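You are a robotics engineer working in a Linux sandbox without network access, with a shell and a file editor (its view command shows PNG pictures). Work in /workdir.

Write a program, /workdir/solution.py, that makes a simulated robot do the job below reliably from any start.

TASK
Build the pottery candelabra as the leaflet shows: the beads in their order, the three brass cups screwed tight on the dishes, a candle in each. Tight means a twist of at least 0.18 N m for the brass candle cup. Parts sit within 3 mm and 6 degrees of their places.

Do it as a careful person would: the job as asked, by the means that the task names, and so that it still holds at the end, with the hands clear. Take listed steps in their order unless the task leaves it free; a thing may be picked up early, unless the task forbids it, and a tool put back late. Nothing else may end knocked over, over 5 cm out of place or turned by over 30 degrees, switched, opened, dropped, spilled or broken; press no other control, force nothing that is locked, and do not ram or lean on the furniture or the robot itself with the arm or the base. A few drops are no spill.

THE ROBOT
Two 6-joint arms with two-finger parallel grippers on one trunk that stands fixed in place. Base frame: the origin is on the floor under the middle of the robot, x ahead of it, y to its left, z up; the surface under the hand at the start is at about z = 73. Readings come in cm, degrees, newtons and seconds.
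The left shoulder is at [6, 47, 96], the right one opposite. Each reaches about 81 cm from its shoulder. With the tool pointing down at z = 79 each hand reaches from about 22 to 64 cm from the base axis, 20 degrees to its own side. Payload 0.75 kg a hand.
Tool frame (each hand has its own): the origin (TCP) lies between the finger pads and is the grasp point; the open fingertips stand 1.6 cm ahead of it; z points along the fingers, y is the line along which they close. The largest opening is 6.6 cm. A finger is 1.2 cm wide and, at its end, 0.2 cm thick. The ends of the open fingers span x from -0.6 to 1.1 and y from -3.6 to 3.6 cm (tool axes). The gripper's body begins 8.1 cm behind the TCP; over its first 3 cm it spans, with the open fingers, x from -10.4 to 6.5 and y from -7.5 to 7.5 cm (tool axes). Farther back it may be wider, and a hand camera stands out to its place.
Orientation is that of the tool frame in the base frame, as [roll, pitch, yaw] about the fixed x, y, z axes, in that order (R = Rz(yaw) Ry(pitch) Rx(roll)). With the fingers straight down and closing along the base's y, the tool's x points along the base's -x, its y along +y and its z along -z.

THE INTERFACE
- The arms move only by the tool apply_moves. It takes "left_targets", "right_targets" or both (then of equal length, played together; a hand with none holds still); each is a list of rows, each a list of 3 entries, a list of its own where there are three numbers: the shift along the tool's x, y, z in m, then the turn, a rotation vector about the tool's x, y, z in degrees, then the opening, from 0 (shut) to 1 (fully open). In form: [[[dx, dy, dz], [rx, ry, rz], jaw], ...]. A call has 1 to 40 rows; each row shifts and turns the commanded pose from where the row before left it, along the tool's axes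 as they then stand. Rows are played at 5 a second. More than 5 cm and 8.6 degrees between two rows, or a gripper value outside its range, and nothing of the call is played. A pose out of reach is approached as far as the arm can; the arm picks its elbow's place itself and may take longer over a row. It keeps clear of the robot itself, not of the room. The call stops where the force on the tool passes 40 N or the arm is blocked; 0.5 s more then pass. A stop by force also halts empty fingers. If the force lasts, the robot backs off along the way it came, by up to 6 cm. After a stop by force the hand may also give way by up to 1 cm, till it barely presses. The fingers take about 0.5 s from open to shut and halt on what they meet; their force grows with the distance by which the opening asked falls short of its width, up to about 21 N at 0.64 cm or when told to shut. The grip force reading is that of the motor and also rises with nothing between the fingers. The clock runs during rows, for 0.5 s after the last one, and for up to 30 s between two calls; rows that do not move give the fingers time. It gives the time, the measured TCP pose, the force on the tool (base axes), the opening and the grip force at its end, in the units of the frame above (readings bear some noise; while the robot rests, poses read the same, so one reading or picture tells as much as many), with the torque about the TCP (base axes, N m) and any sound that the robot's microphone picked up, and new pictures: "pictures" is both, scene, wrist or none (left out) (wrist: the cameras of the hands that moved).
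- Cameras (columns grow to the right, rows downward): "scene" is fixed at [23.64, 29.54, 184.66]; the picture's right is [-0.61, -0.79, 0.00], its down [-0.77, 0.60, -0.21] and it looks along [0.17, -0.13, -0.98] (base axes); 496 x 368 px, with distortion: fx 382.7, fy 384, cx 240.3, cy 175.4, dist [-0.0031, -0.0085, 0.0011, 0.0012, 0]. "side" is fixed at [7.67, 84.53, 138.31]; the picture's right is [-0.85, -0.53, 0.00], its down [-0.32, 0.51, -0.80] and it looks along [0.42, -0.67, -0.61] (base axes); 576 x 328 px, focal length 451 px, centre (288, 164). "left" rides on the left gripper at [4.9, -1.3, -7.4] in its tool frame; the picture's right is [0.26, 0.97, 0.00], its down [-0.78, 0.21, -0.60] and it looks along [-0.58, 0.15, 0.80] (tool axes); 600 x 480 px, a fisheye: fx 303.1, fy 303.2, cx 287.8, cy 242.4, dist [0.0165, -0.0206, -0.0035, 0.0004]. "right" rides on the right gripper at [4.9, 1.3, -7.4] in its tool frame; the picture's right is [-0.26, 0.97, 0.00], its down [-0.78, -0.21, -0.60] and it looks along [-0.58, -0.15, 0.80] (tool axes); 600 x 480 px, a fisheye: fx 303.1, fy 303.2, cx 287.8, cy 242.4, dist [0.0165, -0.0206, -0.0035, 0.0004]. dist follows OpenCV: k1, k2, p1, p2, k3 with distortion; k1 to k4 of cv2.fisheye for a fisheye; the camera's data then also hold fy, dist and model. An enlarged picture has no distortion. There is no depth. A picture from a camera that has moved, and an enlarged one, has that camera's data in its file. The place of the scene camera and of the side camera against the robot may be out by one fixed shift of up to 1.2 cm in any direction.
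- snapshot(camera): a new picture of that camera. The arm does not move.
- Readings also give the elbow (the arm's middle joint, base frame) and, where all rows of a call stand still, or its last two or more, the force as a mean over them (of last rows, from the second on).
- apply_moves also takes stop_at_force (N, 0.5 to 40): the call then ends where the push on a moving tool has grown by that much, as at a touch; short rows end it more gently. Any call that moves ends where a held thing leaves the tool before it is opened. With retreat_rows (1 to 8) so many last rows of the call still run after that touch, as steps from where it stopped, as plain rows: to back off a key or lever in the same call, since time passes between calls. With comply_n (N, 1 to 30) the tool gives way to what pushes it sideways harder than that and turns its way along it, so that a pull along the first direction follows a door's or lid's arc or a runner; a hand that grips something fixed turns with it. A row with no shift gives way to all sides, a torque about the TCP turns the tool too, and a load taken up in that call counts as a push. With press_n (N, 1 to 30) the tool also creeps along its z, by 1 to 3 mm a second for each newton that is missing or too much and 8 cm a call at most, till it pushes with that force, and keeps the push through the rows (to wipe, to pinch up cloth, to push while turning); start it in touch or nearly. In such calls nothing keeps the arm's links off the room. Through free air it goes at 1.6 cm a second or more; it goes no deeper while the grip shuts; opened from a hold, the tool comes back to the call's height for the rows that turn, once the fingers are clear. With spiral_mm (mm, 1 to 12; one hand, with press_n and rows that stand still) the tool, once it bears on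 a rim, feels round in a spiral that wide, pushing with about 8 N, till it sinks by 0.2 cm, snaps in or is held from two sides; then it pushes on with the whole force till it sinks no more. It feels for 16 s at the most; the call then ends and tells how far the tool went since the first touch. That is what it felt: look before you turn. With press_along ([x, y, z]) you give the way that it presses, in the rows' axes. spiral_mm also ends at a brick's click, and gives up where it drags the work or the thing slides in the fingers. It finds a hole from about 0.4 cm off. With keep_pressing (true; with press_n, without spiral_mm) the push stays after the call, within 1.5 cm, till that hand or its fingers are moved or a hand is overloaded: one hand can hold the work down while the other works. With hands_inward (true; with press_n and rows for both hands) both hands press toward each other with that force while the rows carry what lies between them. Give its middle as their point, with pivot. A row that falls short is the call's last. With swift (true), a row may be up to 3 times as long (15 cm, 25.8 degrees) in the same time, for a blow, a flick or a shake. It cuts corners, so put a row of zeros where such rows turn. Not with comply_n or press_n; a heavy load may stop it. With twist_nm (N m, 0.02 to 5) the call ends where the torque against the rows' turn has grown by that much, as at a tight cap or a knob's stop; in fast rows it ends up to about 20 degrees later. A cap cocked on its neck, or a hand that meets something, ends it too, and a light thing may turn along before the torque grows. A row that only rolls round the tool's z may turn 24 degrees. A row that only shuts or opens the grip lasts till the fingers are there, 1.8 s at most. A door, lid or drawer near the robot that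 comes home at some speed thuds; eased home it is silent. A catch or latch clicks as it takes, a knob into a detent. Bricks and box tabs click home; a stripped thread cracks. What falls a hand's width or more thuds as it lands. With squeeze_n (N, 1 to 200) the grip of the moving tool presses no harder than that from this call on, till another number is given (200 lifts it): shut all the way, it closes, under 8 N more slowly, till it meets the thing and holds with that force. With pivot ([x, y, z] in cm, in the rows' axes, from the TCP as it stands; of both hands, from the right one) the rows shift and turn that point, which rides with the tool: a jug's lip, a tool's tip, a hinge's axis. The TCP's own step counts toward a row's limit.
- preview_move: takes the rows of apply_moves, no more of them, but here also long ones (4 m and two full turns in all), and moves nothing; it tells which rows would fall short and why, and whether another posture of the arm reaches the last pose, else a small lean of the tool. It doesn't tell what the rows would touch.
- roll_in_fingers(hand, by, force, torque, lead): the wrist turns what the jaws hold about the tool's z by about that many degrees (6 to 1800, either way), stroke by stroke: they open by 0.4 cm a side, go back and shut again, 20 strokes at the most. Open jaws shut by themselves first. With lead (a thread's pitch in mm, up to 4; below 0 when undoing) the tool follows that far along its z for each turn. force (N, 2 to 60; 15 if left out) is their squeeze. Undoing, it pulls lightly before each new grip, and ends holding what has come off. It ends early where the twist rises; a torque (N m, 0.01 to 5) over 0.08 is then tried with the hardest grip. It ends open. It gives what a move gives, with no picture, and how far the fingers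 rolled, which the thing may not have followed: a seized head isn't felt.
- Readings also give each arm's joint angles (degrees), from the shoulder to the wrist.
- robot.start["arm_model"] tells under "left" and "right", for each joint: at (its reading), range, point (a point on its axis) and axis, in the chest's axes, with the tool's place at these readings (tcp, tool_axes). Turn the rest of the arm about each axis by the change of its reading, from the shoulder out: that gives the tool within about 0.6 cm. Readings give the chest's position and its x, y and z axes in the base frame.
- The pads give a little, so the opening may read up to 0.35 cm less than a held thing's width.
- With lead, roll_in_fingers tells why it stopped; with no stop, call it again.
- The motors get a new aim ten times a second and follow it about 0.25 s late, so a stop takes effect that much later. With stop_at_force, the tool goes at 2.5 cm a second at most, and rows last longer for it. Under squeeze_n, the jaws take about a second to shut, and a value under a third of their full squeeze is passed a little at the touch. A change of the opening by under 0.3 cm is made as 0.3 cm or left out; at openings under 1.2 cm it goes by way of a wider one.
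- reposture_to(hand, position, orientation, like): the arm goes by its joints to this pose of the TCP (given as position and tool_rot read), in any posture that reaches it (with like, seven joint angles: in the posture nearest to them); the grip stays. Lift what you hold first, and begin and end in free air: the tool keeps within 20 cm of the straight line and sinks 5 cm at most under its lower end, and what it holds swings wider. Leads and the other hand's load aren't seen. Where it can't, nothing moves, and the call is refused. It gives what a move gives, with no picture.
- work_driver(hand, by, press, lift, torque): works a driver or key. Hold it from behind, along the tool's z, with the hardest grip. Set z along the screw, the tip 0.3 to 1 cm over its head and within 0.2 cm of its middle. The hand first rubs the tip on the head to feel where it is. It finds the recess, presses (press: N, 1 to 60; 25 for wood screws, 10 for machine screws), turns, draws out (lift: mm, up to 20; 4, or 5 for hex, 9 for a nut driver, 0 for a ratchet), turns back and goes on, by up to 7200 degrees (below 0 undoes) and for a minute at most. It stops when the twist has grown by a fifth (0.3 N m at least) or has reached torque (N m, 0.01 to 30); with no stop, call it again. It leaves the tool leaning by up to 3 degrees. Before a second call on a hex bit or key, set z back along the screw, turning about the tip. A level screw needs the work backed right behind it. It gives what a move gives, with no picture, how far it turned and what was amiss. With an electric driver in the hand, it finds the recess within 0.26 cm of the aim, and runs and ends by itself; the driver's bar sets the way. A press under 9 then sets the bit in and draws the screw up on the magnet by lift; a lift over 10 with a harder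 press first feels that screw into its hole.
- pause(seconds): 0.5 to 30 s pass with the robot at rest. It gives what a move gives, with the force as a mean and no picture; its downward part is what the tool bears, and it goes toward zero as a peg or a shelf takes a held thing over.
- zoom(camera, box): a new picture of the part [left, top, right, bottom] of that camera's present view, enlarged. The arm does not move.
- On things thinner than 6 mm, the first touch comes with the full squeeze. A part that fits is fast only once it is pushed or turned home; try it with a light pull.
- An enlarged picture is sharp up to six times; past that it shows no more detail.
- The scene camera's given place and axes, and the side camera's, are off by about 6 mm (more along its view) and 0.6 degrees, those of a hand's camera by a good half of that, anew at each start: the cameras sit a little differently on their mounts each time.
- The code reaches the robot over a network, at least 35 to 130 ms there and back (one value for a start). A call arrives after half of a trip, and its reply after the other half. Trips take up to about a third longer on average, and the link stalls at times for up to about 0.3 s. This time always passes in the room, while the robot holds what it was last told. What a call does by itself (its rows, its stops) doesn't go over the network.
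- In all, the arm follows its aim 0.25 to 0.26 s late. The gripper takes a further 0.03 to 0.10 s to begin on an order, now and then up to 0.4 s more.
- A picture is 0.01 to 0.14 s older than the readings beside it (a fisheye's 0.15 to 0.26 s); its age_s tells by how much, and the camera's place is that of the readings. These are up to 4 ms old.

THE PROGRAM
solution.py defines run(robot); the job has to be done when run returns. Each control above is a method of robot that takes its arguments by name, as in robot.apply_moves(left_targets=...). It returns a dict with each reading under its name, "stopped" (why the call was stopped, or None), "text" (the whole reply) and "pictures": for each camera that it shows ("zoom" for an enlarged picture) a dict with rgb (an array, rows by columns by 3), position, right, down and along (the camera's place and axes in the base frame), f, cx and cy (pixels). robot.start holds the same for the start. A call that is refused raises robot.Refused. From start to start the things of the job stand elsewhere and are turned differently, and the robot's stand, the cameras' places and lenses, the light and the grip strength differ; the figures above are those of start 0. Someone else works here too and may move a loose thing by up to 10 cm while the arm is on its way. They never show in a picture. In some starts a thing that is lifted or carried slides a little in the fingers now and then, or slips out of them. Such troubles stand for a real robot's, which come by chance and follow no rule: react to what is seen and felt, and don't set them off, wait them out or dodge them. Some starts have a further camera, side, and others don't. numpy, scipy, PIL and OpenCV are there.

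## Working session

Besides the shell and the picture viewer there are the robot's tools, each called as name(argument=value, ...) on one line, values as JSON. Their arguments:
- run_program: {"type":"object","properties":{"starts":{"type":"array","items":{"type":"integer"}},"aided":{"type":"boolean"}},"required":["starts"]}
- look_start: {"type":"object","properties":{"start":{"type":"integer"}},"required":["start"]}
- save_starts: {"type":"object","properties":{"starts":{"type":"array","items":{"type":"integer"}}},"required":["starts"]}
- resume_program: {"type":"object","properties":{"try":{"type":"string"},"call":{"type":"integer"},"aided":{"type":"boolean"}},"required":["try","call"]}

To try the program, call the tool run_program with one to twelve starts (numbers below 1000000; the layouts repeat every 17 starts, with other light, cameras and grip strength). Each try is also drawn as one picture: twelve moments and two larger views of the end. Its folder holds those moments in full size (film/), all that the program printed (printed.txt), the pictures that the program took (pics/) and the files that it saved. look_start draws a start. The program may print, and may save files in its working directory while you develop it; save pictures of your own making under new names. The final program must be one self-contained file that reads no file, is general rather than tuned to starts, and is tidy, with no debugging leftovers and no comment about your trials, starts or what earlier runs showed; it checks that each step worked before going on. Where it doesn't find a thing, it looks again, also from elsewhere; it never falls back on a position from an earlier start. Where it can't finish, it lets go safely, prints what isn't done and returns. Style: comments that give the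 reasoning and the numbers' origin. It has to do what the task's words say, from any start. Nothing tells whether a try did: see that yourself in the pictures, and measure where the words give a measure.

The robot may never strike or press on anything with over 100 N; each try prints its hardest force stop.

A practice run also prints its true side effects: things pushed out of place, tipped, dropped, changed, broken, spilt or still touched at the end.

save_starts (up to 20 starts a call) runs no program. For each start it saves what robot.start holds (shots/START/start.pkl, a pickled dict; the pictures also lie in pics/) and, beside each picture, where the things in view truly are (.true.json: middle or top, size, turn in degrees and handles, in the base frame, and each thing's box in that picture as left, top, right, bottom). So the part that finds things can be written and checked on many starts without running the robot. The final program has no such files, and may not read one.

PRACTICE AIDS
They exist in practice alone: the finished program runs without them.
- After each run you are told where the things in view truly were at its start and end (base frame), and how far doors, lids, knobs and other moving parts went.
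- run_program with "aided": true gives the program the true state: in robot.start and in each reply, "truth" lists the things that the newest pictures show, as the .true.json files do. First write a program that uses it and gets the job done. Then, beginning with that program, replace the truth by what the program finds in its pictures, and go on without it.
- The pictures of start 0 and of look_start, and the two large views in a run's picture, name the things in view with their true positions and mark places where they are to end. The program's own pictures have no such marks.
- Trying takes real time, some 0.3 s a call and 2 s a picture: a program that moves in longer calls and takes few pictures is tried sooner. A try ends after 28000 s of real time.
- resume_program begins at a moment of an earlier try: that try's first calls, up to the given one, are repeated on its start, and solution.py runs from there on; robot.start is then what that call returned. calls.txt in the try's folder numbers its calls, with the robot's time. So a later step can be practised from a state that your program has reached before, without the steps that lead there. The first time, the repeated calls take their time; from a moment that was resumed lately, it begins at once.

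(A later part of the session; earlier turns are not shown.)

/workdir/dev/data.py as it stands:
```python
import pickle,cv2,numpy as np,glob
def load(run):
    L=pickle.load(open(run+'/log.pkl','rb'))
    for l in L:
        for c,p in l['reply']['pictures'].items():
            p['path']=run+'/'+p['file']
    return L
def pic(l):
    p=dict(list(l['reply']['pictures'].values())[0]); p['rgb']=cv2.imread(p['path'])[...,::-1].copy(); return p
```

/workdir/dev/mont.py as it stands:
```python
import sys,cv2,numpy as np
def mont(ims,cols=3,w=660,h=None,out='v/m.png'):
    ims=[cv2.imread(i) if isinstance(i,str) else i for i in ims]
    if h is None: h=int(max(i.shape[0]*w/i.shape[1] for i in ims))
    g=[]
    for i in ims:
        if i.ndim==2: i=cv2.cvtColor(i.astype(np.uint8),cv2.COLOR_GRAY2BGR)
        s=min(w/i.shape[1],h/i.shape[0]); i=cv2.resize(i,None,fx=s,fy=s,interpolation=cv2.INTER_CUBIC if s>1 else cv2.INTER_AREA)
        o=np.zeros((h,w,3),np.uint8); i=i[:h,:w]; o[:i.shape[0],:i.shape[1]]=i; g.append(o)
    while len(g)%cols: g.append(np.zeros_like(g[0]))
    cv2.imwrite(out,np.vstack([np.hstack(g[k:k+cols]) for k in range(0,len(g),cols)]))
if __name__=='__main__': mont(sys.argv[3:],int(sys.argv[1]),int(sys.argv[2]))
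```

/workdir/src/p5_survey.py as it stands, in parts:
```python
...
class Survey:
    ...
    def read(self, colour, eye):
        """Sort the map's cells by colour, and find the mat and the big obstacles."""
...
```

```bash
cd /workdir && cat src/p8_*.py
```

```text
# -------------------------------------------------------------------------------------- the job

# The leaflet's steps 2 to 7: what goes on the first outer rod, the middle one and the other.
LEAFLET = (('diamond', 'ball', 'diamond'), ('ball', 'disc', 'ball'), ('disc', 'barrel', 'disc'),
           ('dish',) * 3, ('cup',) * 3, ('candle',) * 3)
# Leans and rolls from which an arm first sights the base; together they move every joint.
CALIBRATION = ((0, 0), (5, 70), (30, 20), (5, -70), (20, -20))
# The tilts of its axis at which a part may come to rest, on the flat or on the mat's edge.
TILTS = {'diamond': (0, 25, 50, 90), 'ball': (0, 25, 55, 90), 'barrel': (0, 90), 'disc': (0, 22),
         'dish': (0, 22, 180), 'cup': (0, 90, 180), 'candle': (0, 90)}
STROKE = 140                         # the last joint turns a cup from minus to plus this angle
TIGHT = 0.18                         # N m, as the task asks


class Job:
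    def __init__(self, robot):
        self.robot = robot
        self.arms = [Arm(robot, side) for side in ('left', 'right')]
        self.plan = Planner(self.arms)
        self.base = self.room = None
        self.offset = np.zeros(3)    # where the hands find the base, less where the survey does
        self.surveyed = None         # the base's place in the survey, until a hand has seen it
        self.dragged = False
        self.unsure = True           # whether the table has to be surveyed before going on

    # ---- getting about

    def bring(self, arm, p, R, picture=True):
        arm.parked = False
        arm.glide(self.room.route(arm, p, R), picture=picture)

    def bring_to_look(self, plan):
        self.bring(plan.arm, plan.p - LOOK[0] * plan.R[:, 2] + LOOK[1] * UP, plan.R)

    def withdraw(self, arm, picture=False):
        """Draw the open fingers off a part, first along themselves."""
        p, R = arm.pose
        near, far = (p - 2.5 * R[:, 2], R), (p - LOOK[0] * R[:, 2] + LOOK[1] * UP, R)
        arm.glide(np.vstack([arm.line(arm.pose, near), arm.line(near, far)]), 1.5, picture=picture)

    def park(self, arm):
        """Fold an arm back over the robot's stand, clear of the work and of the scene camera."""
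        if not arm.parked:
            p = np.array([11.0, -20.0 * arm.sign, 103.0])
            R = leaning(arm.bearing(p), 0)
            if self.room:
                self.bring(arm, p, R, picture=False)
            arm.jump(arm.inverse(p, R))
            arm.parked = True

    def use(self, arm):
        """Make ready to work with this arm.  Tells whether it had to look at the base first."""
        self.park(self.arms[1 - self.arms.index(arm)])
        views = CALIBRATION[:self.surveyed is not None] if arm.calibrated else CALIBRATION
        for lean, roll in views:
            plan = self.plan.overview(arm, lean, roll)
            if plan.possible:
                arm.jaw = 1.0
                self.bring(arm, plan.p, plan.R)
                picture = arm.picture()
                if not arm.camera_known:
                    arm.find_camera([picture, self.robot.start['pictures'][arm.side]])
                self.base.sight(arm, arm.view(picture))
        if self.surveyed is not None:
            self.offset, self.surveyed = self.base.p - self.surveyed, None
            self.room.slide(self.offset - self.room.shift)
            debug('offset', self.offset, 'base', self.base.p, turn_vector(self.base.R))  #DEV
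        arm.calibrated = True
        return bool(views)

    # ---- looking

    def survey(self):
        """Find the base and the loose parts from overhead."""
        for arm in self.arms:
            self.park(arm)
        survey = Survey(self.robot)
        found = survey.find_base()
        if not found:
            raise Trouble('the base does not show')
        (p, R), base = found, self.base
        if base is None:
            base = self.base = Base(self.arms, p, R)
        else:
            R = R @ about(2, 180 * (R[:, 0] @ base.R[:, 0] < 0))
            if norm((p + self.offset - base.p)[:2]) > 1.5 or angle(R[:, 0], base.R[:, 0]) > 6:
                base.p, base.R = p + self.offset, R
            base.loosen([1.0, 1.0, 0.5, 3.0, 3.0, 3.0])
        self.room = self.plan.room = Room(survey, survey.find_things(base.model(), p, R), base)
        self.room.slide(self.offset)
        self.surveyed, self.unsure = p, False
        debug('survey', p, ['%s %.0f %.0f %.2f%s' % (t.kind, *t.p[:2], t.score, 'L' * int(t.R[2, 2] < .5)) for t in self.room.things])  #DEV
        show_survey(survey, self.room)  #DEV

    def locate(self, thing, view):
        """Find a loose part near its surveyed place, in whichever way it rests."""
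        model, floor, fits = alone(thing.shape), self.room.floor(thing.p), []
        for tilt in TILTS[thing.kind]:
            span = 180 if tilt == 90 and thing.kind in BEADS else 360
            for yaw in range(0, span, 30 if tilt == 90 else 60) if tilt % 180 else (0,):
                R = about(2, yaw) @ about(1, tilt)
                p = np.r_[thing.p[:2], floor + resting_height(thing.shape, R[:, 2])]
                weight = belief([2, 2, 0.5], 12 if tilt else 4)
                for place in search(view, model, p, R, 80):
                    ray = place - view.eye
                    place = view.eye + ray * np.clip((p - view.eye)[2] / ray[2], 0.8, 1.2)
                    fits.append(Fit(view, model, (place, R), weight, (8, 5, 3, 2, 1.5, 1.5), (p, R)))
                    fits[-1].score *= (1 - 0.05 * (tilt > 0)) * min(fits[-1].length / 8, 1)
        fit = best(fits)
        debug('locate', thing.kind, '%.2f' % fit.score, 'len %.0f' % fit.length, fit.p, fit.p - thing.p, 'axis', fit.R[:, 2], np.sort([f.score for f in fits])[::-1][:6])  #DEV
        show('locate', view, fit)  #DEV
        if fit.score < 0.5:
            raise Trouble(f'the {thing.kind} is not where it was seen')
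        if norm((fit.p - thing.p)[:2]) < 2.2:              # farther off, it has been moved
            self.room.slide(fit.p - thing.p)
        thing.p, thing.R, thing.score = fit.p, fit.R, 1.0

    def look_in_hand(self, arm):
        """See how the held part sits in the fingers.  Returns the view, with the part masked."""
        held, (p, R), view = arm.held, arm.pose, arm.view()
        if arm.opening < 2 * held.shape.radius - 0.8:
            arm.held = None
            raise Trouble(f'the {held.kind} has slipped out')
        # The fingers centre it between them, but it may slide on the pads and swing about them.
        model, (p0, R0) = alone(held.shape), (p + R @ (held.p * [1, 0, 1]), R @ held.R)
        weight, reaches = belief([0.4, 0.05, 0.4], [4, 8, 4], R), (10, 8, 5, 3, 2, 1.5, 1.5)
        fit = Fit(view, model, (p0, R0), weight, reaches, step=0.1)
        if fit.score < 0.7:
            tilts = [turn(R @ tilt) @ R0 for tilt in ((0, 0, 0), (0, 14, 0), (0, -14, 0), (0, 30, 0),
                                                      (0, -30, 0), (10, 0, 0), (-10, 0, 0))]
            other = best(Fit(view, model, (place, tilted), weight, reaches[1:], (p0, tilted), 0.1)
                         for tilted in tilts for place in search(view, model, p0, tilted, 40))
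            fit = other if other.score > fit.score + 0.04 else fit
        debug('in hand', held.kind, '%.2f' % fit.score, R.T @ (fit.p - p), R.T @ (fit.p - p0), 'turn', turn_vector(swing(held.R[:, 2], R.T @ fit.R[:, 2])), 'gap', arm.opening)  #DEV
        show('hand', view, fit)  #DEV
        if fit.score < 0.4:
            raise Trouble(f'the {held.kind} does not show in the fingers')
        held.p, held.R = R.T @ (fit.p - p), R.T @ fit.R
        view.cover(model, fit.p, fit.R)
        return view

    def look_at_top(self, arm, index):
        """Fit the top part of a stack.  Returns the fit, its height over its seat, and the axis."""
        base, view = self.base, arm.view()
        kind = base.stacks[index][-1]
        model, seat = alone(SHAPES[kind]), [ROD_X[index], 0, base.seat(index, kind, -1)]
        clear = view.mask.copy()
        view.cover(model, base.p + base.R @ seat, base.R, grow=10)
        p, R = base.sight(arm, view)
        view.mask, p, axis = clear, p + R @ seat, R[:, 2]
        fit = best(Fit(view, model, (p + up * axis, R), belief([0.08, 0.08, 0.5], 3, R),
                       (6, 4, 3, 2, 1.5, 1.5), (p, R), 0.1) for up in (0, 0.45, 1.0))
        debug('top', kind, '%.2f' % fit.score, 'len %.0f' % fit.length, R.T @ (fit.p - p), 'tilt %.1f' % angle(fit.R[:, 2], axis))  #DEV
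        show('top', view, fit)  #DEV
        return fit, (fit.p - p) @ axis, axis

    # ---- handling

    def close_on(self, arm, width, name):
        arm.grip(0)
        debug('gap', arm.opening, arm.reply[arm.side + '_grasp_force'])  #DEV
        if not -0.6 < arm.opening - width < 0.3:           # the pads give by up to 0.35 cm
            arm.grip(width + 1.5)
            raise Trouble(f'the fingers did not get hold of the {name}')

    def fetch(self, things, index):
        """Pick up the handiest of these things, and return the arm that holds it."""
        looked = None
        for _ in range(6):
            plan = self.plan.grasp(things, index, looked)
            if not plan.possible:
                raise Trouble('no hand can get at one' if things else 'there is none to be seen')
            arm, thing = plan.arm, plan.thing
            debug('grasp', arm.side, thing.kind, thing.p, 'cost %.1f' % plan.cost, 'lean %.0f' % angle(plan.held.R[:, 2], -UP), arm.inverse(plan.p, plan.R))  #DEV
            if looked and looked.arm is arm and norm(turn_vector(plan.R @ looked.R.T)) < 25:
                break
            if not self.use(arm):
                arm.jaw = 1.0
                self.bring_to_look(plan)
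                self.plan.failures.append(thing.p)
                self.locate(thing, arm.view())
                self.plan.failures.pop()
                looked, things = plan, [thing]
        self.plan.failures.append(thing.p)
        # A second look from just short of the grip takes out the arm's error at this posture.
        arm.jaw = open_for(thing.kind, 1.0) / FULL_OPENING
        arm.move(plan.p - 2.5 * plan.R[:, 2], plan.R, picture=True)
        view = arm.view()
        fit = Fit(view, alone(thing.shape), (thing.p, thing.R), belief(0.3, 3), step=0.1)
        debug('near %.2f' % fit.score, fit.p - thing.p)  #DEV
        show('near', view, fit)  #DEV
        if fit.score < 0.45:
            raise Trouble(f'the {thing.kind} is no longer where it was')
        thing.p, thing.R = fit.p, fit.R
        arm.settle(plan.held.p * [1, 1, 0] + 3.5 * UP, thing.p, arm.pose[1][:, 2], 0.15)
        arm.move(thing.p - arm.pose[1] @ plan.held.p, pace=1, free=False)
        p, R = arm.pose
        debug('at grasp', R.T @ (thing.p - p) - plan.held.p)  #DEV
        self.close_on(arm, 2 * thing.shape.radius, thing.kind)
        self.room.things.remove(thing)
        upside_down = plan.held.R[:, 2] @ R.T @ thing.R[:, 2] < 0
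        arm.held = Thing(thing.kind, R.T @ (thing.p - p),
                         R.T @ thing.R @ about(0, 180 * upside_down), 1.0)
        arm.move(p + 4 * UP, picture=True)
        self.look_in_hand(arm)
        self.plan.failures.pop()
        return arm

    def set_down(self, arm, index=None, shift=None):
        """Put the held part on a free spot."""
        plan, held = self.plan.set_down(arm, index, shift), arm.held
        if not plan.possible:
            raise Trouble(f'there is no place to put the {held.kind} down')
        point, axis = plan.p + plan.R @ held.p, plan.R @ held.R[:, 2]
        debug('set down', arm.side, held.kind, point, axis, 'cost %.1f' % plan.cost)  #DEV
        self.bring(arm, plan.p + 3 * UP, plan.R)
        self.look_in_hand(arm)
        R = swing(plan.R @ held.R[:, 2], axis) @ plan.R
        # The floor's height is known to some 0.3 cm; the soft joints take up the excess.
        arm.move(point - R @ held.p - 0.3 * UP, R, pace=0.6, free=False)
        p, R = arm.pose
        arm.release(open_for(held.kind, 0.8))
        self.room.things.append(Thing(held.kind, p + R @ held.p, R @ held.R, 1.0))
        self.withdraw(arm)

    def drag(self, plan, shift):
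        """Pull the base along the table by its middle rod: it is too heavy to lift."""
        arm, base = plan.arm, self.base
        arm.jaw = 3.0 / FULL_OPENING
        self.bring_to_look(plan)
        p, _ = base.sight(arm, arm.view())
        goal = plan.p + p - base.p
        arm.move(goal - 2.5 * plan.R[:, 2], plan.R)
        arm.move(goal, plan.R, pace=1, free=False)
        self.close_on(arm, 2 * ROD_RADIUS, 'middle rod')
        # The hand sinks with the plate as that comes off the mat.
        under = base.p + np.mgrid[-13:14:2, -4:5, 0:1].reshape(3, -1).T @ about(2, base.yaw).T
        way = np.outer(np.linspace(0, 1, 30), shift)
        way[:, 2] = self.room.floor(under + way[:, None]).mean(1) - self.room.floor(under).mean()
        p, R = arm.pose
        self.unsure = True
        arm.glide(arm.inverse(p + way, np.broadcast_to(R, (30, 3, 3))), 0.8, free=False)
        base.p = base.p + arm.pose[0] - p
        arm.release(3.0)
        self.withdraw(arm)

    def mount(self, plan, index):
        """Put the held part on its rod, or a candle into its cup, and let go of it."""
        arm, base, held = plan.arm, self.base, plan.arm.held
        kind, half = held.kind, held.shape.half
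        mouth = np.array([ROD_X[index], 0, base.mouth(index, kind)])
        start = self.wound_back(arm, plan.p, plan.R) if kind == 'cup' else plan.R
        seen = base.p, base.R

        def pose_at(height):
            """The tool's pose that has the part's foot this high over the mouth."""
            R = swing(start @ held.R[:, 2], seen[1][:, 2]) @ start
            return seen[0] + seen[1] @ (mouth + (height + half) * UP) - R @ held.p, R

        def foot():
            p, R = arm.pose
            return seen[1].T @ (p + R @ (held.p - half * held.R[:, 2]) - seen[0]) - mouth

        # A cup goes only 0.4 cm over the tip before its thread bears.
        depth = 0.4 if kind == 'cup' else 0.65
        self.bring(arm, *pose_at(HOVER))
        try:
            for attempt in range(3):
                for height in (1.2, 0.35):
                    seen = base.sight(arm, self.look_in_hand(arm))
                    arm.move(*pose_at(height), pace=1, picture=height > 1)
                axis = seen[1][:, 2]
                arm.settle(held.p - half * held.R[:, 2], seen[0] + seen[1] @ mouth, axis)
                debug('above', foot())  #DEV
                arm.move(arm.pose[0] - (foot()[2] + 0.65) * axis, pace=0.35, free=False)
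                debug('entered', foot())  #DEV
                base.loosen([0.3, 0.3, 0.03, 0.2, 0.2, 1.5])
                if foot()[2] < -0.57 * depth:
                    break
                arm.move(*pose_at(HOVER), pace=1, picture=True)
            else:
                raise Trouble(f'the {kind} does not go on')
            seated = base.seat(index, kind) - half - mouth[2]
            if kind == 'cup':
                self.stroke(arm)
                return
            arm.move(*pose_at(seated + (-0.4 if kind == 'candle' else 0.2)), pace=0.8, free=False)
            debug('down', foot(), '%.2f' % seated)  #DEV
            arm.release(open_for(kind, 0.6))
            self.withdraw(arm, picture=True)
        finally:
            if arm.held is None:     # one that has slipped out may be in its place all the same
                base.stacks[index].append(kind)

    # ---- the cups

    @staticmethod
    def wound_back(arm, p, R):
        """The tool's axes with the last joint turned back to the beginning of a stroke."""
        return arm.forward(np.r_[arm.inverse(p, R)[:5], -STROKE * arm.sign])[1]

    def stroke(self, arm):
        """Turn the held cup on by one stroke and let go.  Returns the twist that it reached."""
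        twist = arm.roll(STROKE - arm.sign * arm.q[5], 12, twist_nm=0.12)
        debug('stroke', twist, 'q6 %.1f' % (arm.sign * arm.q[5]), arm.pose[0], arm.reply[arm.side + '_wrist_force'], arm.opening)  #DEV
        if arm.reply['stopped'] or twist > 0.13:
            for _ in range(12):
                if arm.sign * arm.q[5] > HIGHEST[5] - 6:
                    break
                twist = arm.roll(3, 4)
                debug('  step', twist, 'q6 %.1f' % (arm.sign * arm.q[5]), arm.pose[0], arm.reply[arm.side + '_wrist_force'], arm.opening)  #DEV
                if twist > TIGHT + 0.12:
                    break
        arm.release(open_for('cup', 0.45))
        return twist

    def tighten(self, index):
        """Screw down the cup that sits on a rod, stroke by stroke, until it is tight."""
        base, held = self.base, gripped('cup', 0)
        stack = base.stacks[index]
        stack.pop()
        plans = [self.plan.mount(arm, held, index) for arm in self.arms]
        stack.append('cup')
        plan = min(plans, key=lambda plan: plan.cost + 100 * plan.arm.parked)
        arm = plan.arm
        if not plan.possible:
            raise Trouble('no hand can get at the cup from above')
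        if norm(arm.pose[0] - plan.p) > 2:
            self.use(arm)
            arm.jaw = open_for('cup', 1.0) / FULL_OPENING
            p = base.p + base.R @ [ROD_X[index], 0, base.seat(index, 'cup', -1) + 5]
            self.bring(arm, p, self.wound_back(arm, p, plan.R), picture=False)
        for _ in range(10):
            arm.roll(-STROKE - arm.sign * arm.q[5], 24)
            arm.follow([], picture=True, free=False)
            fit, high, axis = self.look_at_top(arm, index)
            if fit.score < 0.45:
                return False
            R = swing(arm.pose[1][:, 2], -axis) @ arm.pose[1]
            arm.move(fit.p - R @ held.p, R, pace=0.8)
            arm.settle(held.p, fit.p, axis, 0.07)
            self.close_on(arm, 2 * held.shape.radius, 'cup')
            arm.move(arm.pose[0] - 0.1 * axis, pace=1, free=False)
            twist = self.stroke(arm)
            base.loosen([0.1, 0.1, 0.02, 0.1, 0.1, 2.0])
            if twist > TIGHT + 0.08:
                self.withdraw(arm, picture=True)
                return True
        raise Trouble('the cup does not come tight')

    # ---- the steps; each tells whether it is done, and is repeated until it is

    def place_base(self):
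        """Bring the base to where it stands firm and every rod can be reached from above."""
        if self.surveyed is not None:
            self.use(min(self.arms, key=lambda arm: norm(arm.shoulder - self.base.p)))
        if self.dragged and self.plan.distances(self.base.rods()).min(0).max() < UPRIGHT_REACH + 1.5:
            return True
        shift, in_way, plan = self.plan.drag()
        debug('drag', shift, [t.kind for t in in_way], plan.arm.side, 'cost %.1f' % plan.cost)  #DEV
        if norm(shift) < 2:
            return True
        if in_way:
            self.set_down(self.fetch(in_way[:1], None), shift=shift)
        elif not self.use(plan.arm):
            self.drag(plan, shift)
            self.dragged = True
        return False

    def add(self, index, level):
        """Do one of the leaflet's steps on one rod."""
        kind, stack = LEAFLET[level][index], self.base.stacks[index]
        if len(stack) == level:
            things = [thing for thing in self.room.things if thing.kind == kind]
            blocker = self.plan.blocker(things, index)
            if blocker:
                self.set_down(self.fetch([blocker], None))
                return False
            arm = self.fetch(things, index)
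            plan = self.plan.mount(arm, arm.held, index)
            debug('mount cost %.1f' % plan.cost, 'lean %.0f' % angle(arm.held.R[:, 2], -UP), arm.inverse(plan.p, plan.R))  #DEV
            if not plan.possible:
                self.set_down(arm, index)
                return False
            self.mount(plan, index)
        if kind == 'cup' and not self.tighten(index) or not self.sits(index):
            stack.pop()
            raise Trouble(f'the {kind} is not on its rod')
        return True

    def sits(self, index):
        """Whether the top part of a stack is really there, looking from several sides if need be."""
        base = self.base
        kind = base.stacks[index][-1]
        arms = [arm for arm in self.arms if not arm.parked]
        for attempt in range(4):
            if attempt or not arms:
                point = base.p + base.R @ [ROD_X[index], 0, base.seat(index, kind, -1)]
                plan = self.plan.viewpoint(point, attempt)
                self.use(plan.arm)
                self.bring(plan.arm, plan.p, plan.R)
                arms = [plan.arm]
            fit, high, _ = self.look_at_top(arms[0], index)
            if fit.score > 0.5:
                if abs(high) > 0.3:
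                    print(f'The {kind} on rod {index + 1} seems to sit {high:.1f} cm high.')
                return True
        return False

    def recover(self):
        """After trouble: put down what is held, get the hands clear and look at the table anew."""
        for arm in self.arms:
            if arm.held:
                arm.grip(0)
            if arm.held and arm.opening > 2 * arm.held.shape.radius - 0.8:
                self.set_down(arm)
            elif not arm.parked and arm.jaw < 0.1:
                arm.release(max(arm.opening + 1, 3))
        self.survey()

    def insist(self, task, step, *arguments):
        """Repeat a step until it is done, recovering from trouble in between."""
        debug('=====', task)  #DEV
        self.plan.variety, self.plan.failures, reason = 0.0, [], 'it takes too many moves'
        for _ in range(12):
            try:
                if self.unsure:
                    self.recover()
                if step(*arguments):
                    return
            except (Trouble, self.robot.Refused) as trouble:
                debug('TROUBLE', trouble)  #DEV
                self.unsure, reason = True, trouble
                self.plan.variety += 1.5
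        raise Trouble(f'could not {task}: {reason}')

    def finish(self):
        """Let go safely and take the hands away."""
        for arm in self.arms:
            for _ in range(3):
                try:
                    if arm.held:
                        self.set_down(arm)
                    if arm.jaw < 0.1:
                        arm.release(arm.opening + 1.5)
                    self.park(arm)
                except (Trouble, self.robot.Refused) as trouble:
                    print(f'The {arm.side} hand was held up: {trouble}.')


def run(robot):
    robot = Log(robot)  #DEV
    job = Job(robot)
    try:
        job.insist('bring the base within reach', job.place_base)
        for level, kinds in enumerate(LEAFLET):
            for index in (0, 2, 1):
                job.insist(f'put a {kinds[index]} on rod {index + 1}', job.add, index, level)
                checkpoint(job)  #DEV
        print('The candelabra is built.')
    except Trouble as trouble:
        print(f'Not finished: {trouble}.  The steps after that are not done either.')
    job.finish()
```

```bash
cd /workdir && grep -v "  follow" runs/017_start26/debug.txt | awk '/put a dish on rod 1/,0' | cut -c1-220 | head -120; ls runs/017_start26 | grep -v "^im_\|^ov_"
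```

```text
[195 388s] ===== put a dish on rod 1
[195 388s] grasp left dish [71.36 39.96 74.48] cost -2.0 lean 30 [ 6.15 58.33 58.46 -0.   33.21  0.  ]
[196 394s] locate dish 0.68 len 52 [71.23 39.2  74.26] [-0.13 -0.76 -0.22] axis [0.01 0.   1.  ] [0.68 0.5  0.47 0.45 0.42 0.42]
[196 394s] grasp left dish [71.23 39.2  74.26] cost -1.6 lean 30 [ 6.8  58.7  58.    0.12 33.71 -0.09]
[197 397s] near 0.74 [ 0.03 -0.07 -0.  ]
[197 397s] settle 0 0.07
[198 398s] at grasp [-0.16  0.03  0.07]
[199 400s] gap 5.6 33.3
[200 402s] in hand dish 0.74 [0.3  0.01 1.33] [ 0.04  0.01 -0.06] turn [-0.02 -0.32  0.01] gap 5.6
[200 402s] mount cost 0.5 lean 30 [ 53.96  16.58 120.57   0.43  13.44  -0.37]
[201 407s] in hand dish 0.75 [0.3  0.   1.33] [ 0.  0. -0.] turn [ 0.22 -0.12 -0.13] gap 5.6
[201 407s] sight left score 0.69 len 139 doubt 0.21 [-0.03 -0.02 -0.05  0.04  0.17  0.14]
[202 408s] in hand dish 0.75 [0.3  0.   1.33] [-0.  0. -0.] turn [ 0.03  0.01 -0.02] gap 5.6
[202 408s] sight left score 0.68 len 115 doubt 0.20 [-0.02  0.    0.01  0.07  0.16  0.14]
[206 412s] settle 3 0.08
[206 412s] above [ 0.07 -0.04  0.22]
[207 413s] entered [ 0.13  0.09 -0.23]
[208 415s] in hand dish 0.74 [ 0.36 -0.    1.29] [ 0.05 -0.   -0.04] turn [ 0.17  6.45 -0.05] gap 5.6
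[208 415s] sight left score 0.70 len 142 doubt 0.35 [-0.05 -0.05 -0.02  0.02  0.2   0.03]
[209 418s] in hand dish 0.74 [0.36 0.   1.29] [-0.  0.  0.] turn [ 0.06 -0.08 -0.04] gap 5.6
[209 418s] sight left score 0.73 len 128 doubt 0.21 [ 0.08  0.05 -0.04  0.06 -0.04  0.09]
[210 419s] settle 0 0.07
[210 419s] above [0.04 0.06 0.4 ]
[211 420s] entered [ 0.2   0.22 -0.25]
[212 422s] in hand dish 0.68 [0.44 0.01 1.14] [ 0.08  0.01 -0.15] turn [-0.4  14.62  0.5 ] gap 5.6
[212 422s] sight left score 0.73 len 140 doubt 0.35 [ 0.04 -0.05 -0.04 -0.14  0.02 -0.04]
[213 426s] in hand dish 0.62 [ 0.52 -0.03  1.  ] [ 0.08 -0.03 -0.14] turn [ 1.06  0.46 -1.29] gap 5.6
[213 426s] sight left score 0.74 len 137 doubt 0.28 [-0.02 -0.25  0.18 -0.44 -0.21 -0.09]
[218 431s] settle 4 1.15
[218 431s] above [-0.71 -0.91  1.37]
[219 433s] entered [-1.57 -1.26 -0.45]
[220 435s] down [-1.36 -0.81 -1.53] -1.35
[223 440s] sight left score 0.74 len 154 doubt 0.36 [-0.21 -0.07  0.07 -0.22 -0.2   0.01]
[223 440s] top dish 0.33 len 47 [ 0.02 -0.01 -0.17] tilt 4.1
[224 445s] sight left score 0.74 len 137 doubt 0.21 [ 0.29  0.14  0.07  0.25 -0.42 -0.12]
[224 445s] top dish 0.23 len 50 [ 0.02  0.   -0.2 ] tilt 1.7
[225 450s] sight left score 0.81 len 129 doubt 0.21 [-0.29  0.03 -0.01  0.15  0.19 -0.3 ]
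[225 450s] top dish 0.35 len 50 [ 0.    0.01 -0.26] tilt 2.0
[226 453s] sight left score 0.77 len 150 doubt 0.22 [ 0.18  0.05  0.   -0.01 -0.16  0.15]
[226 453s] top dish 0.22 len 51 [-0.02  0.01 -0.14] tilt 1.9
[226 453s] TROUBLE the dish is not on its rod
[237 457s] base in map 0.61 81
[237 457s] survey [30.33  3.47 74.83] ['candle 54 41 0.88', 'dish 51 -29 0.85', 'dish 60 -40 0.83', 'candle 60 18 0.81', 'cup 68 32 0.80', 'candle 64 15 0.80', 'cup 48 -41 0.79', 'cup 36 -43 0.78', 'dish 29 20 0.74', 'ca
[237 457s] grasp right dish [ 60.24 -40.46  73.54] cost 2.4 lean 25 [  5.01  42.63  91.81  13.65  21.59 -23.51]
[238 469s] sight right score 0.75 len 192 doubt 1.02 [ 0.06  0.1  -0.03 -0.29  0.12 -0.08]
[238 469s] offset [ 0.28 -2.71 -0.17] base [30.61  0.76 74.66] [  -0.55   -0.28 -100.3 ]
[238 469s] grasp right dish [ 51.13 -30.01  74.46] cost 1.5 lean 25 [ 24.85  33.92 108.02 -34.19  17.97  55.04]
[239 475s] locate dish 0.74 len 54 [ 49.91 -29.46  74.37] [-1.21  0.55 -0.08] axis [-0.  0.  1.] [0.74 0.7  0.7  0.51 0.48 0.48]
[239 475s] grasp right dish [ 49.91 -29.46  74.37] cost 2.4 lean 20 [ 25.14  33.79 106.53 -20.98  22.51  41.58]
[240 477s] near 0.78 [-0.01 -0.04  0.05]
[240 477s] settle 0 0.12
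[241 479s] at grasp [ 0.03 -0.05  0.1 ]
[242 480s] gap 5.64 32.6
[243 482s] in hand dish 0.79 [ 0.42 -0.    1.35] [ 0.01 -0.   -0.09] turn [-0.17  0.06  0.06] gap 5.64
[243 482s] mount cost 1.1 lean 21 [66.84 52.76 50.74 -5.44 57.07 13.62]
[244 487s] in hand dish 0.68 [ 0.42 -0.01  1.37] [ 0.   -0.01  0.02] turn [-0.05  0.    0.02] gap 5.64
[244 487s] sight right score 0.74 len 68 doubt 0.23 [ 0.18  0.02  0.12 -0.01 -0.09  0.21]
[245 489s] in hand dish 0.69 [ 0.42 -0.01  1.36] [ 0.   -0.01 -0.  ] turn [ 0.07  0.04 -0.03] gap 5.64
[245 489s] sight right score 0.74 len 60 doubt 0.18 [ 0.07 -0.05  0.07 -0.1  -0.06  0.12]
[247 492s] settle 1 0.08
[247 492s] above [ 0.08 -0.01  0.43]
[248 493s] entered [ 0.   -0.07 -0.62]
[249 494s] down [-0.09 -0.03 -1.08] -1.35
[252 499s] sight right score 0.79 len 52 doubt 0.35 [ 0.03  0.05 -0.01 -0.02 -0.13 -0.06]
[252 499s] top dish 0.72 len 53 [-0.06  0.05  0.06] tilt 0.1
[252 499s] checkpoint
[252 499s] ===== put a dish on rod 3
[252 499s] grasp right dish [ 59.04 -40.75  73.54] cost 1.1 lean 25 [ 6.72 40.8  95.76 -0.   18.44  0.  ]
[253 506s] locate dish 0.71 len 54 [ 58.57 -40.94  73.46] [-0.47 -0.19 -0.08] axis [ 0. -0.  1.] [0.71 0.5  0.5  0.43 0.43 0.43]
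[253 506s] grasp right dish [ 58.57 -40.94  73.46] cost 1.3 lean 25 [ 6.48 40.29 97.08  0.74 17.67 -0.7 ]
[254 509s] near 0.75 [-0.02  0.01  0.06]
[255 510s] settle 1 0.04
[256 511s] at grasp [-0.12  0.04 -0.02]
[257 512s] gap 5.64 32.9
[258 514s] in hand dish 0.80 [ 0.33 -0.    1.25] [ 0.04 -0.   -0.06] turn [ 0.1   0.21 -0.05] gap 5.64
[258 514s] mount cost 0.6 lean 26 [ 59.19  16.89 117.93  -1.63  20.03   1.63]
[259 519s] in hand dish 0.76 [ 0.33 -0.    1.25] [ 0. -0. -0.] turn [ 0.28 -0.1  -0.14] gap 5.64
[259 519s] sight right score 0.75 len 116 doubt 0.23 [-0.13 -0.03  0.02  0.33  0.05  0.12]
[260 521s] in hand dish 0.78 [ 0.33 -0.    1.25] [ 0. -0. -0.] turn [-0.01 -0.01  0.  ] gap 5.64
[260 521s] sight right score 0.78 len 100 doubt 0.21 [-0.05  0.01  0.04  0.12 -0.03  0.1 ]
[262 523s] settle 1 0.06
[262 523s] above [0.03 0.05 0.3 ]
[263 524s] entered [ 0.03  0.07 -0.66]
[264 525s] down [ 0.01  0.1  -1.15] -1.35
[267 530s] sight right score 0.74 len 151 doubt 0.35 [-0.01  0.07  0.1   0.28 -0.37  0.01]
[267 530s] top dish 0.49 len 53 [0.   0.11 0.02] tilt 0.3
[268 535s] sight right score 0.73 len 188 doubt 0.22 [-0.06  0.02 -0.    0.06  0.35  0.05]
[268 535s] top dish 0.55 len 50 [0.   0.07 0.01] tilt 0.3
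[268 535s] checkpoint
[268 535s] ===== put a dish on rod 2
[268 535s] grasp left dish [27.66 19.82 73.65] cost 2.1 lean 15 [ 48.06  22.55 131.96  27.02  13.06 -49.09]
[271 543s] locate dish 0.51 len 42 [29.82 20.19 73.44] [ 2.16  0.37 -0.21] axis [-0.01  0.02 -1.  ] [0.51 0.37 0.36 0.35 0.35 0.34]
[271 543s] TROUBLE no hand can get at one
[282 547s] base in map 0.66 81
[282 547s] survey [30.33  3.07 74.83] ['candle 54 41 0.88', 'cup 68 32 0.81', 'candle 60 17 0.81', 'candle 64 14 0.80', 'cup 36 -43 0.79', 'cup 48 -42 0.78', 'dish 29 19 0.74', 'candle 51 -83 0.49L', 'cup 41 -83 0.44L', 
[282 547s] grasp left dish [29.35 19.47 73.65] cost 2.5 lean 15 [ 51.35  23.56 129.62 -14.01  12.47  24.96]
[283 561s] sight left score 0.68 len 236 doubt 1.03 [ 0.11 -0.17 -0.04 -0.76  0.21 -0.17]
[283 561s] offset [ 0.31 -2.41 -0.08] base [30.64  0.66 74.75] [  -0.87   -0.53 -100.3 ]
[283 561s] grasp left dish [29.38 19.77 73.65] cost 1.6 lean 15 [ 49.35  23.27 130.28  -0.    11.45   0.  ]
[284 567s] locate dish 0.54 len 42 [29.9  20.19 73.44] [ 0.52  0.43 -0.22] axis [-0.02  0.01 -1.  ] [0.54 0.38 0.36 0.35 0.35 0.31]
[284 567s] TROUBLE no hand can get at one
[295 571s] base in map 0.66 81
[295 571s] survey [30.33  3.07 74.83] ['candle 54 41 0.89', 'candle 60 18 0.80', 'candle 64 15 0.80', 'cup 68 32 0.80', 'cup 48 -41 0.79', 'cup 36 -43 0.78', 'dish 29 20 0.73', 'candle 51 -83 0.50L', 'candle 62 -83 0.46L
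[295 571s] grasp left dish [29.38 19.77 73.65] cost 2.3 lean 15 [ 49.35  23.28 130.28   0.    11.45  -0.  ]
[296 584s] sight left score 0.68 len 228 doubt 1.03 [-0.    0.03  0.01  0.05  0.03 -0.03]
[296 584s] offset [ 0.31 -2.38 -0.08] base [30.64  0.69 74.75] [  -0.86   -0.47 -100.34]
[296 584s] grasp left dish [29.38 19.8  73.65] cost 1.6 lean 25 [  35.47   28.52  123.01   46.97   35.08 -124.46]
[297 589s] locate dish 0.52 len 42 [29.69 20.24 73.43] [ 0.31  0.44 -0.23] axis [-0.    0.02 -1.  ] [0.52 0.49 0.36 0.35 0.32 0.31]
[297 589s] TROUBLE no hand can get at one
[308 594s] base in map 0.66 81
[308 594s] survey [30.33  3.07 74.83] ['candle 54 41 0.88', 'cup 68 32 0.82', 'candle 60 18 0.81', 'cup 48 -41 0.80', 'candle 64 15 0.80', 'cup 36 -43 0.79', 'dish 29 20 0.74', 'candle 51 -83 0.50L', 'candle 62 -83 0.44L
[308 594s] grasp left dish [29.38 19.8  73.65] cost 2.4 lean 15 [ 52.58  23.6  129.54 -24.49  14.27  46.37]
[309 606s] sight left score 0.67 len 237 doubt 1.03 [-0.01 -0.02 -0.02 -0.05  0.01 -0.03]
[309 606s] offset [ 0.3 -2.4 -0.1] base [30.63  0.67 74.73] [  -0.91   -0.5  -100.37]
[309 606s] grasp left dish [29.36 19.78 73.65] cost 2.0 lean 10 [ 50.39  24.39 126.24  -5.67  19.64  16.21]
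[310 612s] locate dish 0.47 len 42 [30.2  20.12 73.25] [ 0.84  0.34 -0.41] axis [-0.13  0.04 -0.99] [0.47 0.39 0.37 0.36 0.34 0.34]
[310 612s] TROUBLE the dish is not where it was seen
[321 616s] base in map 0.66 81
[321 616s] survey [30.33  3.07 74.83] ['candle 54 41 0.89', 'candle 60 18 0.81', 'cup 68 32 0.81', 'candle 64 15 0.80', 'cup 48 -41 0.79', 'cup 36 -43 0.78', 'dish 29 20 0.74', 'candle 51 -83 0.50L', 'candle 62 -83 0.43L
[321 616s] grasp left dish [29.37 19.78 73.65] cost 11.0 lean 15 [ 49.36  23.26 130.32  -0.    11.43  -0.  ]
calls.pkl
calls.txt
debug.txt
film
film.png
pics
printed.txt
solution.py
state_0061.pkl
state_0076.pkl
state_0093.pkl
state_0110.pkl
state_0126.pkl
state_0142.pkl
state_0164.pkl
state_0179.pkl
state_0195.pkl
state_0252.pkl
state_0268.pkl
```

```bash
cd /workdir && awk '/^\[200 /,/^\[224 /' runs/017_start26/debug.txt | cut -c1-220 | head -70; cat dev/env.py; python - <<'E'
exec(open('dev/env.py').read())
import glob
fs=sorted(glob.glob('runs/017_start26/ov_02[01]*_hand.jpg'))
print(fs)
E
```

```text
[200 402s]   follow left 5 miss [-0.09  0.13 -0.01 -0.78 -0.72  0.72] xyz [-0.22 -0.24  0.02] F [4.8, -0.8, -2.2] 
[200 402s] in hand dish 0.74 [0.3  0.01 1.33] [ 0.04  0.01 -0.06] turn [-0.02 -0.32  0.01] gap 5.6
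[200 402s] mount cost 0.5 lean 30 [ 53.96  16.58 120.57   0.43  13.44  -0.37]
[201 407s]   follow left 19 miss [ 0.   -0.09 -0.13  0.07  0.34  0.02] xyz [ 0.01  0.   -0.09] F [0.0, -0.1, 0.8] 
[201 407s] in hand dish 0.75 [0.3  0.   1.33] [ 0.  0. -0.] turn [ 0.22 -0.12 -0.13] gap 5.6
[201 407s] sight left score 0.69 len 139 doubt 0.21 [-0.03 -0.02 -0.05  0.04  0.17  0.14]
[202 408s]   follow left 2 miss [ 0.11  0.2  -0.29 -0.63  0.45  0.73] xyz [0.   0.02 0.07] F [0.3, -0.2, 0.2] 
[202 408s] in hand dish 0.75 [0.3  0.   1.33] [-0.  0. -0.] turn [ 0.03  0.01 -0.02] gap 5.6
[202 408s] sight left score 0.68 len 115 doubt 0.20 [-0.02  0.    0.01  0.07  0.16  0.14]
[203 410s]   follow left 1 miss [ 0.02  0.11 -0.16  1.16  0.04 -1.47] xyz [0.06 0.13 0.  ] F [0.9, 0.6, 1.9] 
[204 410s]   follow left 1 miss [ 0.01 -0.23 -0.08  0.27  0.04 -0.35] xyz [-0.02  0.09 -0.22] F [0.2, 0.7, 0.5] 
[205 411s]   follow left 1 miss [ 0.04  0.01  0.04 -1.32 -0.21  1.13] xyz [-0.1  -0.03 -0.01] F [-0.7, 1.0, 0.4] 
[206 412s]   follow left 1 miss [-0.17 -0.05 -0.    0.68  0.13 -0.55] xyz [-0.04 -0.06 -0.02] F [-0.2, -0.3, -0.5] 
[206 412s] settle 3 0.08
[206 412s] above [ 0.07 -0.04  0.22]
[207 413s]   follow left 3 miss [ 0.05  0.53 -0.03  0.04  0.1  -0.06] xyz [ 0.1  -0.07  0.41] F [-2.8, 3.9, 7.6] touch
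[207 413s] entered [ 0.13  0.09 -0.23]
[208 415s]   follow left 4 miss [ 0.25  0.44 -0.3  -0.86  0.21  1.24] xyz [0.03 0.11 0.2 ] F [-1.9, 0.3, -2.4] 
[208 415s] in hand dish 0.74 [ 0.36 -0.    1.29] [ 0.05 -0.   -0.04] turn [ 0.17  6.45 -0.05] gap 5.6
[208 415s] sight left score 0.70 len 142 doubt 0.35 [-0.05 -0.05 -0.02  0.02  0.2   0.03]
[209 418s]   follow left 3 miss [-0.03 -0.41  0.3  -0.13  0.02 -0.03] xyz [ 0.05 -0.13 -0.14] F [0.5, 0.7, 0.0] 
[209 418s] in hand dish 0.74 [0.36 0.   1.29] [-0.  0.  0.] turn [ 0.06 -0.08 -0.04] gap 5.6
[209 418s] sight left score 0.73 len 128 doubt 0.21 [ 0.08  0.05 -0.04  0.06 -0.04  0.09]
[210 419s]   follow left 1 miss [-0.06 -0.02  0.17  1.25 -0.16 -1.12] xyz [ 0.05 -0.05  0.05] F [1.2, 0.4, 1.0] 
[210 419s] settle 0 0.07
[210 419s] above [0.04 0.06 0.4 ]
[211 420s]   follow left 3 miss [ 0.05  0.35  0.27 -1.5  -0.1   1.65] xyz [ 0.13 -0.18  0.4 ] F [-1.4, 1.5, 5.0] touch
[211 420s] entered [ 0.2   0.22 -0.25]
[212 422s]   follow left 4 miss [ 0.01  0.23 -0.08  0.51 -0.11 -0.16] xyz [0.   0.07 0.11] F [0.4, -0.3, -2.3] 
[212 422s] in hand dish 0.68 [0.44 0.01 1.14] [ 0.08  0.01 -0.15] turn [-0.4  14.62  0.5 ] gap 5.6
[212 422s] sight left score 0.73 len 140 doubt 0.35 [ 0.04 -0.05 -0.04 -0.14  0.02 -0.04]
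[213 426s]   follow left 7 miss [ 0.91  0.24  0.24  6.73  0.78 -6.83] xyz [0.03 0.04 0.08] F [0.0, 0.6, 1.0] 
[213 426s] in hand dish 0.62 [ 0.52 -0.03  1.  ] [ 0.08 -0.03 -0.14] turn [ 1.06  0.46 -1.29] gap 5.6
[213 426s] sight left score 0.74 len 137 doubt 0.28 [-0.02 -0.25  0.18 -0.44 -0.21 -0.09]
[214 428s]   follow left 1 miss [   2.09    2.18    0.17 -347.1     3.75  346.97] xyz [-0.    0.41  0.76] F [0.1, 0.1, 2.0] 
[215 429s]   follow left 1 miss [  1.35  -0.08   0.26  17.89   0.4  -18.09] xyz [-0.72 -0.16 -0.3 ] F [-2.0, 2.1, -0.5] 
[216 430s]   follow left 1 miss [  1.92  -0.08   0.36  15.04  -0.65 -15.41] xyz [-0.19  0.22 -0.19] F [-1.9, 2.3, 0.0] 
[217 430s]   follow left 1 miss [  1.86  -0.07   0.13  13.34  -1.65 -13.82] xyz [-0.41  0.35 -0.27] F [-2.1, 1.3, -0.3] 
[218 431s]   follow left 1 miss [  1.81  -0.12  -0.05  11.82  -1.38 -12.33] xyz [-0.54  0.75 -0.62] F [-2.4, 1.3, 0.0] 
[218 431s] settle 4 1.15
[218 431s] above [-0.71 -0.91  1.37]
[219 433s]   follow left 6 miss [  2.26   0.92   0.12  11.01  -1.06 -10.99] xyz [-0.09  0.9   0.17] F [-4.7, 9.7, 16.1] touch
[219 433s] entered [-1.57 -1.26 -0.45]
[220 435s]   follow left 5 miss [   2.72    1.89   -0.98 -346.94    4.91  347.18] xyz [-0.41  1.45 -0.36] F [-3.2, 11.8, 13.2] touch
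[220 435s] down [-1.36 -0.81 -1.53] -1.35
[221 436s]   follow left 1 miss [  1.59   0.63  -0.14  16.4    3.51 -15.71] xyz [-0.72  0.86 -0.67] F [1.7, -1.3, -1.4] touch
[222 438s]   follow left 0 miss [ 0.    0.08 -0.13  1.17  0.78 -1.  ] xyz [-0.16  0.23 -0.2 ] F [0.4, -1.6, -2.1] touch
[223 440s]   follow left 8 miss [  3.3   -0.12   0.87  17.44  -5.55 -15.89] xyz [ 0.07  0.68 -0.23] F [2.1, -1.1, -1.8] 
[223 440s] sight left score 0.74 len 154 doubt 0.36 [-0.21 -0.07  0.07 -0.22 -0.2   0.01]
[223 440s] top dish 0.33 len 47 [ 0.02 -0.01 -0.17] tilt 4.1
[224 445s]   follow left 13 miss [ 2.06  1.32 -1.26 -7.89  2.14  9.72] xyz [-0.75  0.63 -0.57] F [0.6, 2.4, 0.9] 
import os, sys, glob, pickle, json, time
os.environ['DEVOUT']='1'; sys.path.insert(0,'/workdir/dev')
for _f in sorted(glob.glob('/workdir/src/p*.py'))+['/workdir/dev/hook.py']: exec(compile(open(_f).read(),_f,'exec'))
from mont import mont
from data import load, pic
class Fake:
    def __init__(s,start): s.start=start
def calls(run):
    out=[]; f=open(run+'/calls.pkl','rb')
    while True:
        try: l=pickle.load(f)
        except EOFError: return out
        for p in l['reply']['pictures'].values(): p['path']=run+'/'+p['file']
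        out.append(l)
def withrgb(p): p=dict(p); p['rgb']=cv2.imread(p['path'])[...,::-1].copy(); return p
['runs/017_start26/ov_0200_hand.jpg', 'runs/017_start26/ov_0201_hand.jpg', 'runs/017_start26/ov_0202_hand.jpg', 'runs/017_start26/ov_0208_hand.jpg', 'runs/017_start26/ov_0209_hand.jpg', 'runs/017_start26/ov_0212_hand.jpg', 'runs/017_start26/ov_0213_hand.jpg']
```

```bash
cd /workdir && cat runs/017_start2/printed.txt | head -20; grep -v "  follow" runs/017_start2/debug.txt | awk '/put a cup on rod 1/,/put a cup on rod 3/' | cut -c1-200 | head -120; ls runs/017_start2 | grep state
```

```text
The candle on rod 2 seems to sit 0.4 cm high.
The candelabra is built.
[270 564s] ===== put a cup on rod 1
[270 564s] grasp left cup [53.29 25.76 75.29] cost 5.5 lean 0 [24.17 47.55 73.43 -0.   59.02  0.  ]
[271 572s] locate cup 0.76 len 37 [53.89 26.19 75.24] [ 0.6   0.43 -0.06] axis [-0.02 -0.    1.  ] [0.76 0.74 0.51 0.48 0.47 0.46]
[271 572s] grasp left cup [53.89 26.19 75.24] cost 5.6 lean 0 [23.67 47.59 73.49 -0.58 57.85  0.5 ]
[272 575s] near 0.72 [-0.08 -0.03 -0.15]
[272 575s] settle 0 0.11
[273 576s] at grasp [-0.18  0.08 -0.15]
[274 578s] gap 2.73 23.4
[275 580s] in hand cup 0.75 [-0.19 -0.    1.  ] [-0.06 -0.    0.05] turn [-0.77 -0.32 -0.01] gap 2.73
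[275 580s] mount cost 10.4 lean 1 [50.3  31.51 83.69 -1.81 65.9   1.5 ]
[276 585s] in hand cup 0.75 [-0.18 -0.    1.01] [ 0.01 -0.    0.01] turn [-0.19  0.29 -0.  ] gap 2.73
[276 585s] sight left score 0.77 len 79 doubt 0.22 [-0.2   0.17 -0.19  0.06 -0.17 -0.19]
[277 587s] in hand cup 0.76 [-0.19  0.    1.01] [-0.01  0.    0.01] turn [ 0.   -0.07  0.  ] gap 2.73
[277 587s] sight left score 0.75 len 73 doubt 0.19 [-0.03  0.1  -0.13  0.1  -0.11 -0.18]
[278 588s] settle 0 0.02
[278 588s] above [0.01 0.01 0.46]
[279 590s] entered [-0.05  0.03 -0.49]
[280 595s] stroke 0.05014514533561649 q6 139.4 [36.9  10.67 85.78] [0.6, 0.2, 6.3] 2.73
[284 601s] sight left score 0.82 len 64 doubt 0.34 [ 0.    0.09 -0.12  0.45 -0.21 -0.14]
[284 601s] top cup 0.74 len 31 [-0.07  0.05  0.29] tilt 0.6
[285 603s] settle 0 0.05
[286 604s] gap 2.73 23.3
[288 611s] stroke 0.06944239716144966 q6 139.1 [36.68 10.68 85.84] [-0.3, 2.0, 0.9] 2.73
[292 617s] sight left score 0.84 len 63 doubt 0.21 [ 0.01  0.12 -0.08  0.29 -0.03 -0.07]
[292 617s] top cup 0.74 len 34 [-0.02  0.08  0.24] tilt 0.5
[294 619s] settle 1 0.05
[295 620s] gap 2.73 23.2
[297 627s] stroke 0.0491807629305941 q6 139.4 [36.78 10.65 85.84] [-1.3, 2.2, 3.0] 2.73
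[301 633s] sight left score 0.85 len 63 doubt 0.21 [-0.03  0.09 -0.04  0.07 -0.08 -0.05]
[301 633s] top cup 0.74 len 34 [-0.04  0.07  0.11] tilt 0.5
[303 636s] settle 1 0.06
[304 637s] gap 2.73 23.3
[306 643s] stopped stopped in row 22 (left hand): the torque grew by the amount asked; the commanded pose is now the measured one
[306 643s] stroke -0.17966276565647685 q6 105.8 [36.69 10.64 85.77] [0.5, -0.6, 1.8] 2.73
[307 644s]   step 0.18042140044818986 q6 107.6 [36.69 10.64 85.77] [-0.1, -0.8, 1.1] 2.73
[308 645s]   step 0.24028274152904538 q6 110.7 [36.67 10.63 85.77] [-0.1, 0.1, 1.5] 2.73
[309 646s]   step 0.2107248215340209 q6 113.5 [36.64 10.63 85.77] [0.0, 1.0, -0.2] 2.73
[310 647s]   step 0.27028794995832345 q6 116.4 [36.65 10.64 85.77] [-0.4, 0.5, 0.2] 2.73
[311 648s]   step 0.29020865694363635 q6 119.6 [36.65 10.64 85.78] [-1.0, 0.6, 0.7] 2.73
[312 648s]   step 0.25974736035056684 q6 122.5 [36.68 10.65 85.77] [-1.3, 0.1, 1.0] 2.73
[313 649s]   step 0.27016999263766506 q6 125.9 [36.68 10.65 85.78] [-1.6, -0.6, -0.4] 2.73
[314 650s]   step 0.20079617340840195 q6 128.8 [36.73 10.66 85.78] [0.4, -0.3, 0.2] 2.73
[315 651s]   step 0.24028080401409177 q6 131.9 [36.71 10.66 85.77] [-0.9, 0.1, 0.7] 2.73
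[316 652s]   step 0.2500492835634265 q6 134.9 [36.71 10.66 85.77] [0.4, -0.3, 0.6] 2.73
[317 653s]   step 0.2600368480565433 q6 137.7 [36.71 10.66 85.77] [0.4, -0.5, 0.5] 2.73
[318 654s]   step 0.23978354798687454 q6 140.8 [36.7  10.66 85.77] [0.6, -0.4, 1.4] 2.71
[322 660s] sight left score 0.83 len 62 doubt 0.20 [ 0.04  0.06 -0.04  0.12 -0.03 -0.11]
[322 660s] top cup 0.75 len 35 [-0.03  0.07  0.04] tilt 0.5
[327 664s] settle 4 0.20
[328 666s] gap 2.73 23.0
[330 668s] stopped stopped in row 2 (left hand): the torque grew by the amount asked; the commanded pose is now the measured one
[330 668s] stroke -0.20945442604262005 q6 -137.1 [36.7  10.74 85.34] [0.5, -1.0, 0.1] 2.71
[331 669s]   step 0.25164387254575454 q6 -135.4 [36.69 10.71 85.34] [0.2, 0.3, -0.4] 2.71
[332 670s]   step 0.27058738489935297 q6 -132.4 [36.71 10.71 85.34] [0.2, 0.0, -0.1] 2.73
[333 670s]   step 0.29174288806587456 q6 -129.6 [36.7  10.71 85.35] [-0.7, -0.8, -3.6] 2.73
[334 671s]   step 0.2606207856606932 q6 -126.7 [36.69 10.73 85.35] [-1.1, 0.2, -2.8] 2.73
[335 672s]   step 0.2395691720570055 q6 -123.4 [36.74 10.76 85.35] [-0.4, -0.3, -0.5] 2.73
[336 673s]   step 0.3109427585211657 q6 -120.6 [36.73 10.83 85.35] [-1.5, 1.5, -2.3] 2.75
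[339 678s] sight left score 0.94 len 57 doubt 0.22 [ 0.05  0.04 -0.03  0.01 -0.07  0.1 ]
[339 678s] top cup 0.78 len 37 [-0.03  0.04  0.16] tilt 0.9
[339 678s] checkpoint
[339 678s] ===== put a cup on rod 3
state_0071.pkl
state_0085.pkl
state_0101.pkl
state_0114.pkl
state_0134.pkl
state_0147.pkl
state_0163.pkl
state_0178.pkl
state_0199.pkl
state_0221.pkl
state_0236.pkl
state_0270.pkl
state_0339.pkl
state_0388.pkl
state_0479.pkl
state_0495.pkl
state_0508.pkl
state_0526.pkl
```

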